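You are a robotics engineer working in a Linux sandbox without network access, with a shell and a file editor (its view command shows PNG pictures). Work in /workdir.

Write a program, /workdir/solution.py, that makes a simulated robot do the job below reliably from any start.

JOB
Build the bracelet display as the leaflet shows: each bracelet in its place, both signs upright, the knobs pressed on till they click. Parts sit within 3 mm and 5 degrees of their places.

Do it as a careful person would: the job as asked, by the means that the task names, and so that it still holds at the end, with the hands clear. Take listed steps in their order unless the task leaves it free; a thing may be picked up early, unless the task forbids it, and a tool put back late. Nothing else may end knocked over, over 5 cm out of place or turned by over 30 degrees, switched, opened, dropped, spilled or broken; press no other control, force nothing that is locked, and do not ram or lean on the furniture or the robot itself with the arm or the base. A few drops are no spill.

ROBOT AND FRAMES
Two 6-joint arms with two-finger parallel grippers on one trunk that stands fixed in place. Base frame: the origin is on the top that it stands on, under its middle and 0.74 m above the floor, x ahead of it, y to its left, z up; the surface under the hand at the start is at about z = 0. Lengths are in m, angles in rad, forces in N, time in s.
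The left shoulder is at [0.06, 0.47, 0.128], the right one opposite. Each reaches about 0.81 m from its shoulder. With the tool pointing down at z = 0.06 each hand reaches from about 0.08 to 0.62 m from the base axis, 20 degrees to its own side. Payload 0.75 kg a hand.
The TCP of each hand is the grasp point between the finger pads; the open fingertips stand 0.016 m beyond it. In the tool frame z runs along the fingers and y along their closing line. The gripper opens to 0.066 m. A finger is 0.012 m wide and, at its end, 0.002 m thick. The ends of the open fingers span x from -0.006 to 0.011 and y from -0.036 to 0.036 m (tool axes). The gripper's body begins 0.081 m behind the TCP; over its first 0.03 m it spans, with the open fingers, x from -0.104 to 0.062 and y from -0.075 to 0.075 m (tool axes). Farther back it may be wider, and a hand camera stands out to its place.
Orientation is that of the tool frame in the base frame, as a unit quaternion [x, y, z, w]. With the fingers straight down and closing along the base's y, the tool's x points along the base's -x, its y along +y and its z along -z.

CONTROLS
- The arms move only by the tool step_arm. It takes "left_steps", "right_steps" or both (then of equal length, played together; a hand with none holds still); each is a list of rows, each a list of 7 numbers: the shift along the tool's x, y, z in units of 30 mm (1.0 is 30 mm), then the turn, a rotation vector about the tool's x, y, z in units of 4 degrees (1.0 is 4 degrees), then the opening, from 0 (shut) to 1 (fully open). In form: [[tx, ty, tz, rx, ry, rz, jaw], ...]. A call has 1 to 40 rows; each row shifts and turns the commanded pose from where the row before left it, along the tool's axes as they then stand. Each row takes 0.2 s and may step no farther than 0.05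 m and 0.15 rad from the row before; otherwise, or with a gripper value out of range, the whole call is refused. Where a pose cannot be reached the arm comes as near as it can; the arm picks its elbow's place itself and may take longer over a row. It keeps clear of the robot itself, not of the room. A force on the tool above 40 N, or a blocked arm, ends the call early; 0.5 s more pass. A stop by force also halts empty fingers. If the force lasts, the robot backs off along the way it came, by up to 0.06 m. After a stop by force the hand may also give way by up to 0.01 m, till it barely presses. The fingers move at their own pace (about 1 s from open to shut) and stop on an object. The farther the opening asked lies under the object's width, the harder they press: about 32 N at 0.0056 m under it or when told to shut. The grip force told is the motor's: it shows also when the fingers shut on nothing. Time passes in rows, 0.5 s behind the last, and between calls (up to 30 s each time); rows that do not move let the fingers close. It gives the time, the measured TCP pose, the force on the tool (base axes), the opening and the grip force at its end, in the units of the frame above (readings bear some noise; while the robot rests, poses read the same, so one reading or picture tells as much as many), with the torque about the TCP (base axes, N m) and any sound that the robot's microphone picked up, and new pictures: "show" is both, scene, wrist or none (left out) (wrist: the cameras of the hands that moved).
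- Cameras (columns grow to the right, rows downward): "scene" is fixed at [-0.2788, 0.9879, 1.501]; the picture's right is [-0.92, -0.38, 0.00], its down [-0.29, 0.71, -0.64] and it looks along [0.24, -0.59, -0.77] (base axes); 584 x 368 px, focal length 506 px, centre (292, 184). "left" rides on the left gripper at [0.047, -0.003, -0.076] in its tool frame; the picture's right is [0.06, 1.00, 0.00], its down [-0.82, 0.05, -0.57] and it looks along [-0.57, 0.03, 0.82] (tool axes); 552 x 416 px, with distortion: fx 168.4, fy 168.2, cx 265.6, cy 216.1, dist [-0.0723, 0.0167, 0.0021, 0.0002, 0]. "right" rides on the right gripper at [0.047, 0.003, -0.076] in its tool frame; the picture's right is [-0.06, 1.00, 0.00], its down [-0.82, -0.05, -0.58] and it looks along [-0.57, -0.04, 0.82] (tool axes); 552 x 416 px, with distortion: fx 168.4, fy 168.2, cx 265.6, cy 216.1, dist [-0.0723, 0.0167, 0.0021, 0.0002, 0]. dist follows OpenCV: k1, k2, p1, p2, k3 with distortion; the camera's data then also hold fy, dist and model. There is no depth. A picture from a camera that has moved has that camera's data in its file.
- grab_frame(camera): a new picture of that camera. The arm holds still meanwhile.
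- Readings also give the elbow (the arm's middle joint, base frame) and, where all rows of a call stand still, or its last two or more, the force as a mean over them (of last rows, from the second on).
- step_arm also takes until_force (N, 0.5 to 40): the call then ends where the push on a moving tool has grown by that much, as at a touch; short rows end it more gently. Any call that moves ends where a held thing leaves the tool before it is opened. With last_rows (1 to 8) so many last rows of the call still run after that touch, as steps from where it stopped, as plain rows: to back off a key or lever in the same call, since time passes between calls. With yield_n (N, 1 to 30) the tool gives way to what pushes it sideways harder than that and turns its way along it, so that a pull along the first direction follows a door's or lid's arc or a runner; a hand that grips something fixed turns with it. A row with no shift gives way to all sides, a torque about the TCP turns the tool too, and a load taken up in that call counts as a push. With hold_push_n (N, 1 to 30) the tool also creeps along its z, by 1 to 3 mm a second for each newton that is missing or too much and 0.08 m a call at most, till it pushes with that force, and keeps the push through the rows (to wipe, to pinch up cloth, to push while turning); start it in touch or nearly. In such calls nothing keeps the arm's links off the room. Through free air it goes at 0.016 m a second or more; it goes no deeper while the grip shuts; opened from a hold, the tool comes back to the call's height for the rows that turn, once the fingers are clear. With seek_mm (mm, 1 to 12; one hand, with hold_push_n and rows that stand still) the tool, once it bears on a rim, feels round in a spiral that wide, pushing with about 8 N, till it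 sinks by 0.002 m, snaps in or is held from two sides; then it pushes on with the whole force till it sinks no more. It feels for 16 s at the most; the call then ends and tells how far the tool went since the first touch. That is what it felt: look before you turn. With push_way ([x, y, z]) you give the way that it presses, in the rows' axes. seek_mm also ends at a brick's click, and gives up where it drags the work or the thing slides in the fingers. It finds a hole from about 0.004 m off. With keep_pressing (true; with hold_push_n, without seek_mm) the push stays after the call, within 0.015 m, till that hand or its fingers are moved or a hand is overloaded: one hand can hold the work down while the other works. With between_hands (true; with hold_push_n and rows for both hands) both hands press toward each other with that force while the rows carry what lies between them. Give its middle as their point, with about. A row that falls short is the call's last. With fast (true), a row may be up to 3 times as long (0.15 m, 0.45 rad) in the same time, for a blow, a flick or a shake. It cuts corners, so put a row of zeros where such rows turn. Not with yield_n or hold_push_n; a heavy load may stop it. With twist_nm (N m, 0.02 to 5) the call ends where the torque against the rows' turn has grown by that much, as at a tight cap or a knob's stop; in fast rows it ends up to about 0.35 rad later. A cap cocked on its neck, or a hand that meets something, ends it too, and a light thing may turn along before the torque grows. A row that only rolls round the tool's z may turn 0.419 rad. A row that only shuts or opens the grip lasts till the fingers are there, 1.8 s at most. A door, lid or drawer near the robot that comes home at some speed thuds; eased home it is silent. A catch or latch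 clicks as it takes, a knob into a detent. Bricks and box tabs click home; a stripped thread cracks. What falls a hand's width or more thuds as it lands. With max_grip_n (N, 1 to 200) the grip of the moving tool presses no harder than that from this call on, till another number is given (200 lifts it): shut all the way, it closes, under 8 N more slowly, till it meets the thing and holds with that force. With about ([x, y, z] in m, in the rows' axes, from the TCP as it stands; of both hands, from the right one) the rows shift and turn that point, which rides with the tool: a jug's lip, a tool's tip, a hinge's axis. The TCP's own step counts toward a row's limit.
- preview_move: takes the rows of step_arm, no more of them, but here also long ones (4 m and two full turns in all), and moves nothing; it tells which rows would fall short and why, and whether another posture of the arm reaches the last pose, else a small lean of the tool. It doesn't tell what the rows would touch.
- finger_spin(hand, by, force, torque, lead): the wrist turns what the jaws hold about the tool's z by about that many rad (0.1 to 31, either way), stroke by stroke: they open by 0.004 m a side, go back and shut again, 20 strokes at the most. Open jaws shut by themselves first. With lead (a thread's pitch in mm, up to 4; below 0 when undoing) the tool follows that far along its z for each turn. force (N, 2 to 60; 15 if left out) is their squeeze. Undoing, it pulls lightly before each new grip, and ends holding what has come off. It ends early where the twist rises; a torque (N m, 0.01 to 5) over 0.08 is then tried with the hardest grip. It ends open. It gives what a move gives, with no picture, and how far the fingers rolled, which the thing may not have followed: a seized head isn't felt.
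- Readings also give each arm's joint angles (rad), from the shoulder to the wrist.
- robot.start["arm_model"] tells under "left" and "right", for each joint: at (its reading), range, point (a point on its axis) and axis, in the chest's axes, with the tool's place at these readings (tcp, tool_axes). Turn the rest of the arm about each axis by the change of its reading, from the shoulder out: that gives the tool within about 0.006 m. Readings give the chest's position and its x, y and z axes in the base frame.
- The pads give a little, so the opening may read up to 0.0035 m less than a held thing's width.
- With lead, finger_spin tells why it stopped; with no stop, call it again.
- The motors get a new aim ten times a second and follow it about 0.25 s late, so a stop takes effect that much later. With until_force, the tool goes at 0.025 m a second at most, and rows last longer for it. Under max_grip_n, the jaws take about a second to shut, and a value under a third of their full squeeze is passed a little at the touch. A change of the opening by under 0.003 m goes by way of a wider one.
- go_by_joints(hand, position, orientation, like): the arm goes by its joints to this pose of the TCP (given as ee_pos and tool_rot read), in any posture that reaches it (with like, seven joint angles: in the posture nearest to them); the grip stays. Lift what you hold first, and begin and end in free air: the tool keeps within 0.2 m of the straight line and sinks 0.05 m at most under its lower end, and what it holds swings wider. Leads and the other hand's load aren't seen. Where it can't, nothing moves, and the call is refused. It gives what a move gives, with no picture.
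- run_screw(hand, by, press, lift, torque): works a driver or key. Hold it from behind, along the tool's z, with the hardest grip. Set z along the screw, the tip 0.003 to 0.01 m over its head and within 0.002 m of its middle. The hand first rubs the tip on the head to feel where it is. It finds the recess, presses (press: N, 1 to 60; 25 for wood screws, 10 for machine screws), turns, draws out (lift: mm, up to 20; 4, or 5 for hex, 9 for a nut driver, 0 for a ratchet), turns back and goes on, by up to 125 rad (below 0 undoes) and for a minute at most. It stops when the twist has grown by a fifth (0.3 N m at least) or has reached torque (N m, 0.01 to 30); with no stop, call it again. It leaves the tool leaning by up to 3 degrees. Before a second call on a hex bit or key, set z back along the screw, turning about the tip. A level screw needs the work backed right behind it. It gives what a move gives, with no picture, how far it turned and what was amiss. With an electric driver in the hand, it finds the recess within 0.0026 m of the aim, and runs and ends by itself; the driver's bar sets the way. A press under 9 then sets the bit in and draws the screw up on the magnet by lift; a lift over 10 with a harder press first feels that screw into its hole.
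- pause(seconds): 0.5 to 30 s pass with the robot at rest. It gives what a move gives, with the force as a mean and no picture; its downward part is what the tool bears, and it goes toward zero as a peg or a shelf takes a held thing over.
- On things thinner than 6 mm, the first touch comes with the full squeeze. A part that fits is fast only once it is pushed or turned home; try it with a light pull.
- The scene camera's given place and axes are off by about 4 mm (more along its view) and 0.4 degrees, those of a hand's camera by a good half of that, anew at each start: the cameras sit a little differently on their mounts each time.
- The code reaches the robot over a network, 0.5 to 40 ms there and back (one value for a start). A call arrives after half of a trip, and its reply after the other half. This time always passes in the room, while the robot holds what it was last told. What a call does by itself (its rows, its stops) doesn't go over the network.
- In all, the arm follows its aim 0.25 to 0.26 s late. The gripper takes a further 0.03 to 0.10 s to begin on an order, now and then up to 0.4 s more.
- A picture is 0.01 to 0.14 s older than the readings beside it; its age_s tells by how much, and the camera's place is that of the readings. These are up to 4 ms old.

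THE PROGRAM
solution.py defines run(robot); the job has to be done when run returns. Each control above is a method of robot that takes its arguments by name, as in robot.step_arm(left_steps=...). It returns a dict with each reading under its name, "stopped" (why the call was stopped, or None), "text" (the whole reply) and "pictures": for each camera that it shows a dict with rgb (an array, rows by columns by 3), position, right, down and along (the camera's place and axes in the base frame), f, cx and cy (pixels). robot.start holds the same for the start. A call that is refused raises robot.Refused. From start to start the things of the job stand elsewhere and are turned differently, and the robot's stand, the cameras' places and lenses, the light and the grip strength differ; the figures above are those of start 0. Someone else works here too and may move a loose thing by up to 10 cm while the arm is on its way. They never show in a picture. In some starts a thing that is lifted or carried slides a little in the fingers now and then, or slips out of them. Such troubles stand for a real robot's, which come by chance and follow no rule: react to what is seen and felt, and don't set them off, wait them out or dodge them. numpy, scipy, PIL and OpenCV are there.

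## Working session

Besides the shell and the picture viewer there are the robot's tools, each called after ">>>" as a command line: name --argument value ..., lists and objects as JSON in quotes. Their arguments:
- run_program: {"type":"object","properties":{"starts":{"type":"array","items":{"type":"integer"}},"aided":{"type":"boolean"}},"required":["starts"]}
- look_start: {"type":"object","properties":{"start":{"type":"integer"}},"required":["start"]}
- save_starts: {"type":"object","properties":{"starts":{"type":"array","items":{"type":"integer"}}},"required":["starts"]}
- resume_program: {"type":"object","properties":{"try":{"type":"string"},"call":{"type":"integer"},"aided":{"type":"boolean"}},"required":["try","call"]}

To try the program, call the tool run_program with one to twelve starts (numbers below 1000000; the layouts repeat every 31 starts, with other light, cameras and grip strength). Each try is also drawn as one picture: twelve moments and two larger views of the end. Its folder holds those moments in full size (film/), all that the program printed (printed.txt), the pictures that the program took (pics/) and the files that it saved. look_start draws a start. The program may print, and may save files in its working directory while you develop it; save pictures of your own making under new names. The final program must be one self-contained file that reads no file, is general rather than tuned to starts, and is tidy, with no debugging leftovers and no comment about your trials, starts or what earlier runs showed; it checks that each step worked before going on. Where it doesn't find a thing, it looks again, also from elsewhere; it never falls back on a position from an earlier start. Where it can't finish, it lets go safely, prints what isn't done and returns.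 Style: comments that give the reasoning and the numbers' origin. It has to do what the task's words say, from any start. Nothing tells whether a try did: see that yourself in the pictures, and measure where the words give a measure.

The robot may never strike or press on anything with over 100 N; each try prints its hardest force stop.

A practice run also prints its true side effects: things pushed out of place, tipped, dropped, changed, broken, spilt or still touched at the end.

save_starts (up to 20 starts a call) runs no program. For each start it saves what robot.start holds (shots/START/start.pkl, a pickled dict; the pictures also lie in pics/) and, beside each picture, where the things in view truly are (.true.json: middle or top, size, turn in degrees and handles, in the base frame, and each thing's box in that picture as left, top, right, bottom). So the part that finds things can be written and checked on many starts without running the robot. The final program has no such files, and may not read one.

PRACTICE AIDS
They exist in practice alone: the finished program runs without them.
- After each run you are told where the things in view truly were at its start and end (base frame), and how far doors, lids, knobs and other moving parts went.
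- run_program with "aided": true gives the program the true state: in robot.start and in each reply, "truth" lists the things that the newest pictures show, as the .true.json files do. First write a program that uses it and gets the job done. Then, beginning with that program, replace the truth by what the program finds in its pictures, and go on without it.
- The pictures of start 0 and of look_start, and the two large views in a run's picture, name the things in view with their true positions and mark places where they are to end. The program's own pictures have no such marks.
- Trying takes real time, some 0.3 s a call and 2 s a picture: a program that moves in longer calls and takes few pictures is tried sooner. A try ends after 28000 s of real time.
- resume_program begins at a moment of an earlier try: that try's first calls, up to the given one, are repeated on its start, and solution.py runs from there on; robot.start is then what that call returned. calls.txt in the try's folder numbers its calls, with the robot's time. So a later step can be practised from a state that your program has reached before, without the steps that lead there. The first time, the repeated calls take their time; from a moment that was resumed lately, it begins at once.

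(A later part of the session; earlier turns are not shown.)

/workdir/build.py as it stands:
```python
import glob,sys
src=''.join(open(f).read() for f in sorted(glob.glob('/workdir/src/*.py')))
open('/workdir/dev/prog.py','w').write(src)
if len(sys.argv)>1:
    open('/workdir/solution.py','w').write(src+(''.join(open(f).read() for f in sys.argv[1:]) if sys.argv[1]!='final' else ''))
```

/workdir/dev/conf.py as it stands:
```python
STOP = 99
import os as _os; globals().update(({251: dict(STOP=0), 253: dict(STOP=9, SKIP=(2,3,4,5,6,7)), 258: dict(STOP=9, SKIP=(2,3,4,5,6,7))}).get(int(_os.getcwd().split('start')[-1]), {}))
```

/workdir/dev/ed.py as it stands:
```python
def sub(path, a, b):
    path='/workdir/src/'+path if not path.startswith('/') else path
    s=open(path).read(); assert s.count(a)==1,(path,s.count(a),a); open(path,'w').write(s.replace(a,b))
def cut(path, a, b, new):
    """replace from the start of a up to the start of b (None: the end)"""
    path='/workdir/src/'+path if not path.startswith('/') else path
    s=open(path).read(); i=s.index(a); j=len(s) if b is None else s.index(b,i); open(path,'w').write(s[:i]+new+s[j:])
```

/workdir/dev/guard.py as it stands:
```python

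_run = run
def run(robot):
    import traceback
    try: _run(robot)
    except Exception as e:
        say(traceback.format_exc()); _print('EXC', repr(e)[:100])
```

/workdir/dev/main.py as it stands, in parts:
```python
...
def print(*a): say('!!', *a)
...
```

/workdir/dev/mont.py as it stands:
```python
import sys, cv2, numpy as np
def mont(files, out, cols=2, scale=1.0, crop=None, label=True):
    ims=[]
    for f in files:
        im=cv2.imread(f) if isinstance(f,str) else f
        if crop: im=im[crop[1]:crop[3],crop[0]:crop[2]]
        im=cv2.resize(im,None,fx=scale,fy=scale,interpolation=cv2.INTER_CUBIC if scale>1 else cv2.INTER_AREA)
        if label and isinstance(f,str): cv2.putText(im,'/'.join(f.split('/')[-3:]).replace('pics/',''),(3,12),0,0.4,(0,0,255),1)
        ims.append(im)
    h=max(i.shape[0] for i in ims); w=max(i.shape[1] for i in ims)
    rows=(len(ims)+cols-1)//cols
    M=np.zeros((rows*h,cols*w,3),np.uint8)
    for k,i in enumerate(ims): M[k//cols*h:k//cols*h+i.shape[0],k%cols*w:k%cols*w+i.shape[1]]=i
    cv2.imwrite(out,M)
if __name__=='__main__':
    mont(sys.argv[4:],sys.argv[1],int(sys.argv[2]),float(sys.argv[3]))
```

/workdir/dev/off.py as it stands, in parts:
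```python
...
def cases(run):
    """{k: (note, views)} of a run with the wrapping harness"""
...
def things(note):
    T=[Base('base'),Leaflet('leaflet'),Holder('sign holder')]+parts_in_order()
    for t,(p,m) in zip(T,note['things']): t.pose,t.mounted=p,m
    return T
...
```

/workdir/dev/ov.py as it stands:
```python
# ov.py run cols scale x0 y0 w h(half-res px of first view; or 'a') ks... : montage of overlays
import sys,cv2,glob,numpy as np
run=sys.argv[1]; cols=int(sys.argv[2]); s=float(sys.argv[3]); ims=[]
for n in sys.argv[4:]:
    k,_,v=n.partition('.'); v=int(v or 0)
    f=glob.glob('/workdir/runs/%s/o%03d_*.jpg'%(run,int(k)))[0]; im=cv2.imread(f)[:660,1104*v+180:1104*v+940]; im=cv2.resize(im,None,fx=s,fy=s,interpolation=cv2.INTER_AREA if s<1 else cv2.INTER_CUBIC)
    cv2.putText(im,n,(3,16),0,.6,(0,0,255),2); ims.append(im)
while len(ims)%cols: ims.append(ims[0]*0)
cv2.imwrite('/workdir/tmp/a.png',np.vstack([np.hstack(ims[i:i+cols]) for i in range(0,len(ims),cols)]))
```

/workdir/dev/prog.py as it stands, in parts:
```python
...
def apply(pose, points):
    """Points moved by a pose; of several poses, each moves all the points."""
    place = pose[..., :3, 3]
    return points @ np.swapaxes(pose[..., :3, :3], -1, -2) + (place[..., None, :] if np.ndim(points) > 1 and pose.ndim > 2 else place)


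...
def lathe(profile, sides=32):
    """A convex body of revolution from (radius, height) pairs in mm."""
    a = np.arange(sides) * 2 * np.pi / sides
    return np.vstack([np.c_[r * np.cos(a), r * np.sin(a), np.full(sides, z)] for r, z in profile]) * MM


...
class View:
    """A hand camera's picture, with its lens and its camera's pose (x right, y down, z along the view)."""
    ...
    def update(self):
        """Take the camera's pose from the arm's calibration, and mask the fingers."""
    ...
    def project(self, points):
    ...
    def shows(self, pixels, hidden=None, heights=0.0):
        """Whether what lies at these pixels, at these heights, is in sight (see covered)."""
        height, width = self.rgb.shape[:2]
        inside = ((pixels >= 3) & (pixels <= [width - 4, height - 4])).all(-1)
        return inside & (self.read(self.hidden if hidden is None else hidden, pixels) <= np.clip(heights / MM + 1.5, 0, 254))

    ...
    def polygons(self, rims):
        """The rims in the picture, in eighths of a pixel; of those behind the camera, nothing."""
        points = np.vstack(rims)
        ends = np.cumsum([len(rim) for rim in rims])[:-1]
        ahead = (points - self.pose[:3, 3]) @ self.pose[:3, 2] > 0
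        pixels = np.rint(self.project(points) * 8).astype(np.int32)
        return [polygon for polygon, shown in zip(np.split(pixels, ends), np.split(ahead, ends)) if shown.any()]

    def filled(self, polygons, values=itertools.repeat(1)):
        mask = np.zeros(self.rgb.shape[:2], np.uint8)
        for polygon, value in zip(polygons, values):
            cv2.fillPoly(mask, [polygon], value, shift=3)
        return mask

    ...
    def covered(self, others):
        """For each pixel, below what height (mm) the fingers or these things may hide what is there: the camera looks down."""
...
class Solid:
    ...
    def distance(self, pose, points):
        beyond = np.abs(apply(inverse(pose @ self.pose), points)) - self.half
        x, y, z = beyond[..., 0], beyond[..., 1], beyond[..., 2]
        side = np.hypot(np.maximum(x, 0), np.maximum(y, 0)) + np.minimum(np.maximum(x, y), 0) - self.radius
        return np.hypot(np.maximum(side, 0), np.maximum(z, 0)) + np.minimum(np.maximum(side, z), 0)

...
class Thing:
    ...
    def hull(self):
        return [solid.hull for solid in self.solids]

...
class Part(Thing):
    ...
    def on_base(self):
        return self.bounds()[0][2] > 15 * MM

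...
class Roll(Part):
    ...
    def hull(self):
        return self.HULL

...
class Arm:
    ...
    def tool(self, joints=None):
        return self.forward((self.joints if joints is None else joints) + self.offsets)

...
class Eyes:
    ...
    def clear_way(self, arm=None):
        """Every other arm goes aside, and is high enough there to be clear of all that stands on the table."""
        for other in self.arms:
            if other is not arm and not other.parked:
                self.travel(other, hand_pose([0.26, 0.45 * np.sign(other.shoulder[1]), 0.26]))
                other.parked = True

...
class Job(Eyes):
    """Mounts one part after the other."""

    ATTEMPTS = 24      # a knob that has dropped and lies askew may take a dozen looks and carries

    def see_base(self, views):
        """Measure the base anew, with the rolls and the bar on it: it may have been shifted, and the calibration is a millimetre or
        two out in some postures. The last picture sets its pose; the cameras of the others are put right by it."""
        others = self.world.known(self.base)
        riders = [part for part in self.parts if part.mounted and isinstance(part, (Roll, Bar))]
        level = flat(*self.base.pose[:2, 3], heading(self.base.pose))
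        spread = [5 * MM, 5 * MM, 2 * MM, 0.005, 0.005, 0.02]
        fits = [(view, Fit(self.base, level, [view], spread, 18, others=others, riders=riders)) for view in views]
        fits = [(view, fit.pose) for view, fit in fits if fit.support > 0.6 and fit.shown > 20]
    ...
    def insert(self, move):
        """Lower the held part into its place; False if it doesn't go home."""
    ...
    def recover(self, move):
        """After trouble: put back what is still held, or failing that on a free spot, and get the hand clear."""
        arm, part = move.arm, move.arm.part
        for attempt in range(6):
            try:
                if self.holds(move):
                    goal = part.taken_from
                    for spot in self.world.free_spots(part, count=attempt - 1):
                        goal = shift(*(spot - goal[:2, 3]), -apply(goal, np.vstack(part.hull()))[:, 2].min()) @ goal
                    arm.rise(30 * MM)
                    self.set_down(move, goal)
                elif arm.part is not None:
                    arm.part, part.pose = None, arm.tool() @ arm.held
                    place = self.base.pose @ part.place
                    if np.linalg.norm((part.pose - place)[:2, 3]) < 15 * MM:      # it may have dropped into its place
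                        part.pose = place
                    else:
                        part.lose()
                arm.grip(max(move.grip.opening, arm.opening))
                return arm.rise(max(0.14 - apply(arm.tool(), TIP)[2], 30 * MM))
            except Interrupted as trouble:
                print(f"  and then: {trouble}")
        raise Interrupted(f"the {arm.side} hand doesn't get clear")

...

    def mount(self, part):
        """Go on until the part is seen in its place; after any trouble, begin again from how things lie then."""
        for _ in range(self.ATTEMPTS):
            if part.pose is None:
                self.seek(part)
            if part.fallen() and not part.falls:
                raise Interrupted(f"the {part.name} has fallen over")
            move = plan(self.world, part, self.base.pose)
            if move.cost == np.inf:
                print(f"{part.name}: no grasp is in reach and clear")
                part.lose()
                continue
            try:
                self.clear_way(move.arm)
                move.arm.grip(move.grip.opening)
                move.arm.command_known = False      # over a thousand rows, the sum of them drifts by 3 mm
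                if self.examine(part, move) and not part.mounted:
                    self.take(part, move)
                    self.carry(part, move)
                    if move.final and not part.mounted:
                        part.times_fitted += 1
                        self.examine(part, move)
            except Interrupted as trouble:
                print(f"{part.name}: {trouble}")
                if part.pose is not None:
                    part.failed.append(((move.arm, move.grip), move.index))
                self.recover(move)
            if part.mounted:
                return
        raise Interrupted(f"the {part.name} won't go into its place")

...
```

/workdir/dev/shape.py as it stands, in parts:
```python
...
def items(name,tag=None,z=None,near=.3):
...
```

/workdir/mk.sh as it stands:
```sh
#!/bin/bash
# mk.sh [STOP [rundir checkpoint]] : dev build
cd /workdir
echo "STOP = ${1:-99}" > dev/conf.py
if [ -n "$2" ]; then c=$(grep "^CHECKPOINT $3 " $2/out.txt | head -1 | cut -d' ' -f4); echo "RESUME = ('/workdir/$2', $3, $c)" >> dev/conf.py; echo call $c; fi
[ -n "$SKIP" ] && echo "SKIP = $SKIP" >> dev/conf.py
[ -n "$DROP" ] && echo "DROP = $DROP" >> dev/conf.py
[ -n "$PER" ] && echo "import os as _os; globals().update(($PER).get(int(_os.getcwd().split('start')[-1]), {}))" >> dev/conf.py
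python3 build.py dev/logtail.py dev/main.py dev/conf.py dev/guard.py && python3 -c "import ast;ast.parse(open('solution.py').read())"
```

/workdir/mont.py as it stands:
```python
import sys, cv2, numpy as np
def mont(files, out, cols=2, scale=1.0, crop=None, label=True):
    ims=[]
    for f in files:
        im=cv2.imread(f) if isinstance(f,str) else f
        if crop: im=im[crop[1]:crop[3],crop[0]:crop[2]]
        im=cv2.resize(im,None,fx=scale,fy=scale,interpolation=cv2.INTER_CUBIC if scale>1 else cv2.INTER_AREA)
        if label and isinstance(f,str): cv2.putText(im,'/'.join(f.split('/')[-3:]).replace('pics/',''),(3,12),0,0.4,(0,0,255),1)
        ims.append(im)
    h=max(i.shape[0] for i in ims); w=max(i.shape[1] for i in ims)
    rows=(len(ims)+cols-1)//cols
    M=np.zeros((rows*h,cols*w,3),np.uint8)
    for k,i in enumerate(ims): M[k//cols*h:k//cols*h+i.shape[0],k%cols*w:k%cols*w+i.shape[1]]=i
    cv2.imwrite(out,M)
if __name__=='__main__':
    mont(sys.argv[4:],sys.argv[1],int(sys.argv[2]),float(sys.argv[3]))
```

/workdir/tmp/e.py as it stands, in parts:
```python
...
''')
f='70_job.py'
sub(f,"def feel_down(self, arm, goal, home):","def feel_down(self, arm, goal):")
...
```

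View /workdir/tmp/a.png

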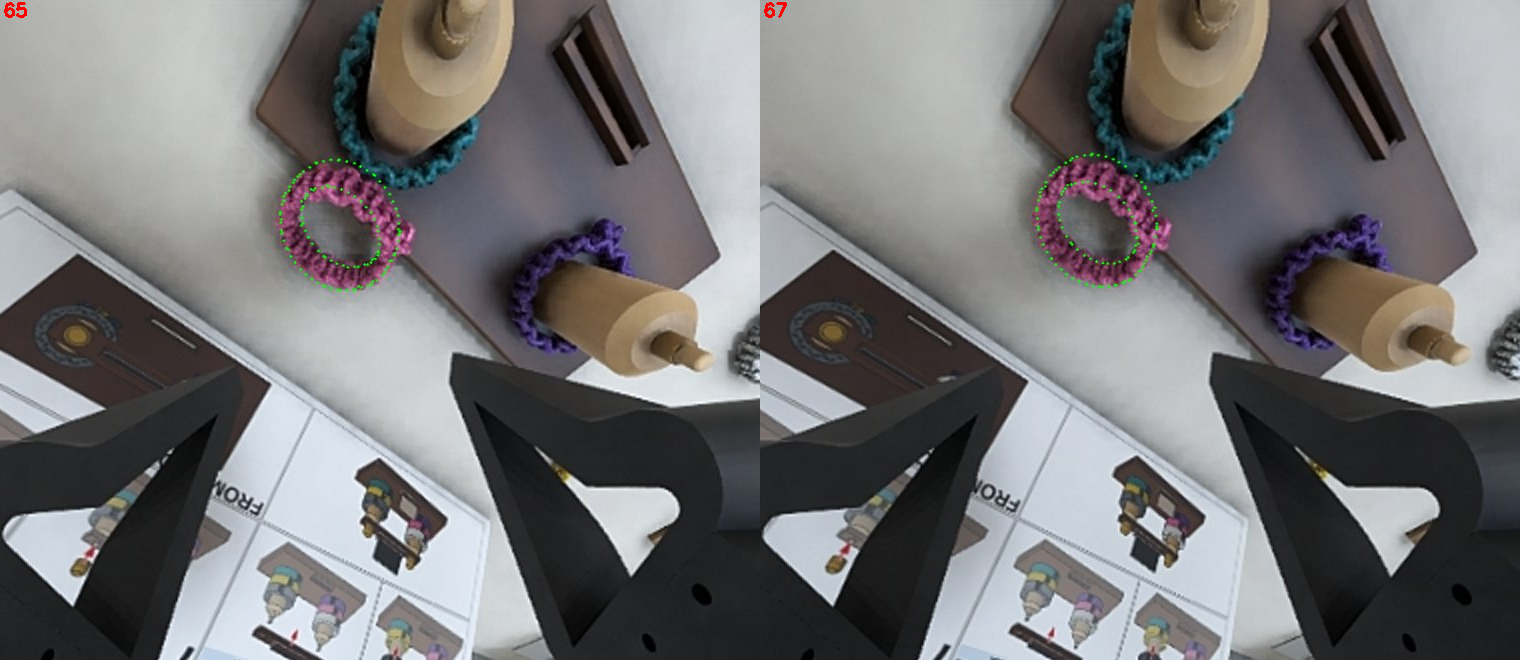

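```bash
cd /workdir && grep 'last#\|^pink' runs/046_start235/out.txt | tail -44 | cut -c1-34 | paste - - | head -12; python3 dev/ov.py 046_start235 2 0.8 66 68
```

```text
pink c446 r g0 y45 l-12 $2.6 	 last#68 0.00 [0.0 0.0 0.0][0.0 0.
pink c466 r g0 y45 l-12 $2.5 	 last#70 0.00 [0.0 0.0 0.0][0.0 0.
pink c483 r g0 y45 l-12 $2.5 	 last#72 0.00 [0.0 0.0 0.0][0.0 0.
pink c500 r g0 y45 l-12 $2.5 	 last#74 0.00 [0.0 0.0 0.0][0.0 0.
pink c517 r g0 y45 l-12 $2.6 	 last#76 0.00 [0.0 0.0 0.0][0.0 0.
pink c533 r g0 y45 l-12 $2.6 	 last#78 0.00 [0.0 0.0 0.0][0.0 0.
pink c552 r g0 y45 l-12 $2.6 	 last#80 0.00 [0.0 0.0 0.0][0.0 0.
pink c568 r g0 y45 l-12 $2.5 	 last#82 0.00 [0.0 0.0 0.0][0.0 0.
pink c594 r g0 y45 l-12 $2.5 	 last#84 0.00 [0.0 0.0 0.0][0.0 0.
pink c612 r g0 y45 l-12 $2.6 	 last#86 0.00 [0.0 0.0 0.0][0.0 0.
pink c628 r g0 y45 l-12 $2.5 	 last#88 0.00 [0.0 0.0 0.0][0.0 0.
pink c645 r g0 y45 l-12 $2.5 	 last#90 0.00 [0.0 0.0 0.0][0.0 0.
```

View /workdir/tmp/a.png

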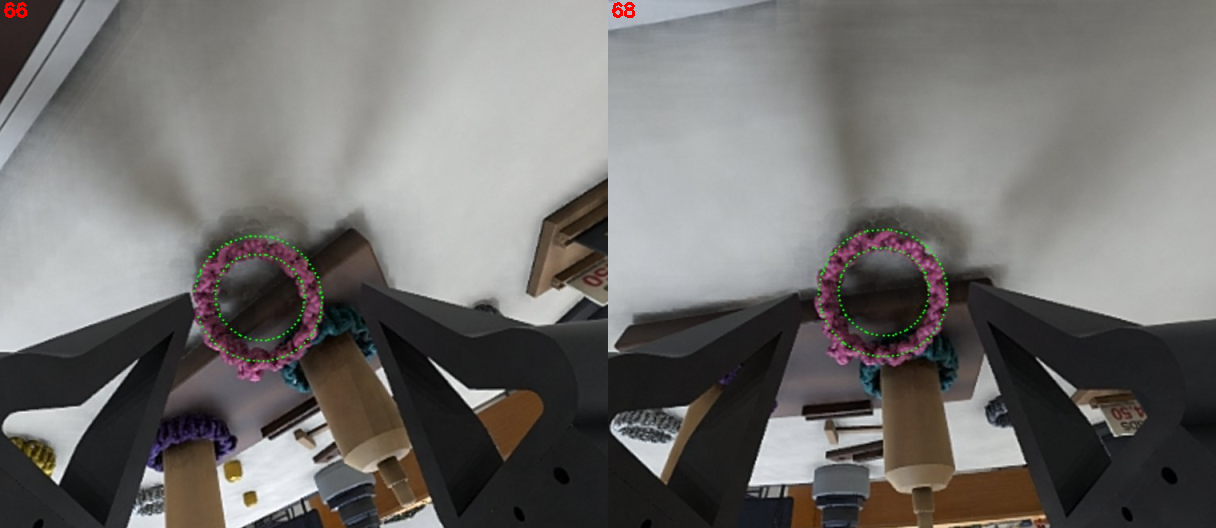

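```bash
cd /workdir/dev && cat > t149.py <<'E'
from off import *
C=cases('/workdir/runs/046_start235')
for k in (66,68):
    n,V=C[k]; T=things(n); v=V[0]; P=apply(n['pose'],lathe([(27,9)],60)); px=v.project(P)
    print(k,'fingers',v.shows(px).mean(),'cam',v.pose[:3,3]*1e3)
    for t in T:
        if t.pose is not None and t.name!='pink bracelet':
            s=v.shows(px,v.covered([t]),P[:,2]).mean()
            if s<.99: print('  ',t.name,s,[round(float(s.distance(t.pose,v.pose[:3,3]))*1e3) for s in t.solids])
E
python3 t149.py
```

```text
66 fingers 1.0 cam [ 501.3  -160.87  126.76]
   base 0.9166666666666666 [139, 219, 211, 157]
   leaflet 0.0 [73, 113]
   display roll 0.9333333333333333 [125, 135]
   teal bracelet 0.8 [138, 188]
68 fingers 1.0 cam [ 510.13 -139.1   122.4 ]
   base 0.9 [142, 221, 202, 161]
   leaflet 0.0 [63, 104]
   display roll 0.9 [131, 142]
   teal bracelet 0.7666666666666667 [141, 191]
```

```bash
cd /workdir/dev && cat > t150.py <<'E'
from off import *
import collections
S=collections.Counter(); bad=[]
for run in ['046_start235']+[r.split('/')[-1] for r in sorted(glob.glob('/workdir/runs/042_*'))]:
  for k,(n,V) in cases('/workdir/runs/'+run).items():
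    T=things(n)
    for v in V:
      for t in T[:2]+T[3:4]:
        if t.pose is None: continue
        rims=[p for p,_ in v.rims(t.hull(),t.pose,2)]
        for rim in rims:
            ahead=((rim-v.pose[:3,3])@v.pose[:3,2]>0); poly=np.rint(v.project(rim)*8).astype(np.int32); a=cv2.contourArea(poly,True)
            share=v.filled([poly]).mean(); key=(t.name,'all' if ahead.all() else 'some' if ahead.any() else 'none',int(np.sign(a)),'full' if share>.7 else 'part' if share else 'empty'); S[key]+=1
            if key[1]=='some' and share>.7: bad.append((run[-8:],k,n['what'],n['thing'].split()[0],key[2]))
for k,c in sorted(S.items()): print(k,c)
print(sorted(set(b for b in bad if b[0]!='start235')))
E
time python3 t150.py
```

```text
('base', 'all', -1, 'empty') 69
('base', 'all', 1, 'empty') 559
('base', 'all', 1, 'part') 5499
('base', 'none', -1, 'empty') 135
('base', 'none', 0, 'empty') 1
('base', 'none', 1, 'empty') 96
('base', 'some', -1, 'empty') 90
('base', 'some', 1, 'empty') 90
('base', 'some', 1, 'part') 141
('display roll', 'all', -1, 'empty') 319
('display roll', 'all', 0, 'empty') 1
('display roll', 'all', 1, 'empty') 1161
('display roll', 'all', 1, 'part') 7628
('display roll', 'none', -1, 'empty') 394
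('display roll', 'none', 0, 'empty') 1
('display roll', 'none', 1, 'empty') 326
('display roll', 'some', -1, 'empty') 91
('display roll', 'some', 0, 'empty') 1
('display roll', 'some', 1, 'empty') 98
('leaflet', 'all', 1, 'empty') 28
('leaflet', 'all', 1, 'part') 1994
('leaflet', 'none', -1, 'empty') 80
('leaflet', 'none', -1, 'full') 3
('leaflet', 'none', 1, 'empty') 13
('leaflet', 'some', -1, 'empty') 109
('leaflet', 'some', -1, 'full') 23
('leaflet', 'some', 1, 'empty') 227
('leaflet', 'some', 1, 'part') 863
[]
real	0m15.550s
user	0m15.389s
sys	0m0.262s
```

```bash
cd /workdir/dev && cp prog.py /tmp/prog_old.py && python3 - <<'E'
from ed import *
cut('20_pictures.py', '''        """The rims in the picture, in eighths''', '''    def filled(''', '''        """The rims in the picture, in eighths of a pixel. One that runs the wrong way round there is behind the camera."""
        ends = np.cumsum([len(rim) for rim in rims])[:-1]
        pixels = np.rint(self.project(np.vstack(rims)) * 8).astype(np.int32)
        return [polygon for polygon in np.split(pixels, ends) if cv2.contourArea(polygon, oriented=True) > 0]

''')
sub('70_job.py', '''                if part.pose is not None:
                    part.failed.append(((move.arm, move.grip), move.index))
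''', '''                part.failed.append(((move.arm, move.grip), move.index))
''')
sub('70_job.py', '''    ATTEMPTS = 24      # a knob that has dropped and lies askew may take a dozen looks and carries
''', '''    ATTEMPTS = 24      # a knob that has dropped and lies askew may take a dozen looks and carries
    dropped = False    # whether a part has fallen from the fingers since the bracelets on the display were measured
''')
sub('70_job.py', '''                    arm.part, part.pose = None, arm.tool() @ arm.held
''', '''                    arm.part, part.pose, self.dropped = None, arm.tool() @ arm.held, True
''')
sub('70_job.py', '''    def mount(self, part):
''', '''    def check_stacks(self):
        """A falling part may have knocked the upper bracelet on either roll; till the bar is on, they can be set right."""
        self.dropped = False
        for part in [part for part in self.parts if part.mounted][-2:]:
            if isinstance(part, Bracelet) and not any(isinstance(other, Bar) and other.mounted for other in self.parts):
                part.mounted = False
                self.mount(part)

    def mount(self, part):
''')
sub('70_job.py', '''            try:
                self.clear_way(move.arm)
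''', '''            if self.dropped and move.final and not part.on_base():      # by now it is out of their way
                self.check_stacks()
            try:
                self.clear_way(move.arm)
''')
E
cd /workdir && python3 build.py && cd dev && cat > t151.py <<'E'
from off import *
sys.path.insert(0,'/tmp'); import prog_old, prog
D=[]
for run in ['046_start235','042_start200','042_start203','042_start166']:
  for k,(n,V) in cases('/workdir/runs/'+run).items():
    T=[t for t in things(n) if t.pose is not None]
    for v in V:
        v.update(); a=v.covered(T); new=View.polygons; View.polygons=prog_old.View.polygons; v.update(); b=v.covered(T); View.polygons=new
        D.append(((a!=b).sum(),run,k))
print(len(D),[d for d in D if d[0]>0 and d[1]!='046_start235'],sum(d[0]>0 for d in D))
E
python3 t151.py; python3 t149.py
```

```text
562 [(np.int64(37), '042_start203', 48)] 24
66 fingers 1.0 cam [ 501.3  -160.87  126.76]
   base 0.9166666666666666 [139, 219, 211, 157]
   display roll 0.9333333333333333 [125, 135]
   teal bracelet 0.8 [138, 188]
68 fingers 1.0 cam [ 510.13 -139.1   122.4 ]
   base 0.9 [142, 221, 202, 161]
   display roll 0.9 [131, 142]
   teal bracelet 0.7666666666666667 [141, 191]
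```

```bash
cd /workdir && PER='{k: dict(DROP=[1,2,3,4], STOP=6) for k in (230,233,235)}' ./mk.sh && cat dev/conf.py
```

```text
STOP = 99
import os as _os; globals().update(({k: dict(DROP=[1,2,3,4], STOP=6) for k in (230,233,235)}).get(int(_os.getcwd().split('start')[-1]), {}))
```

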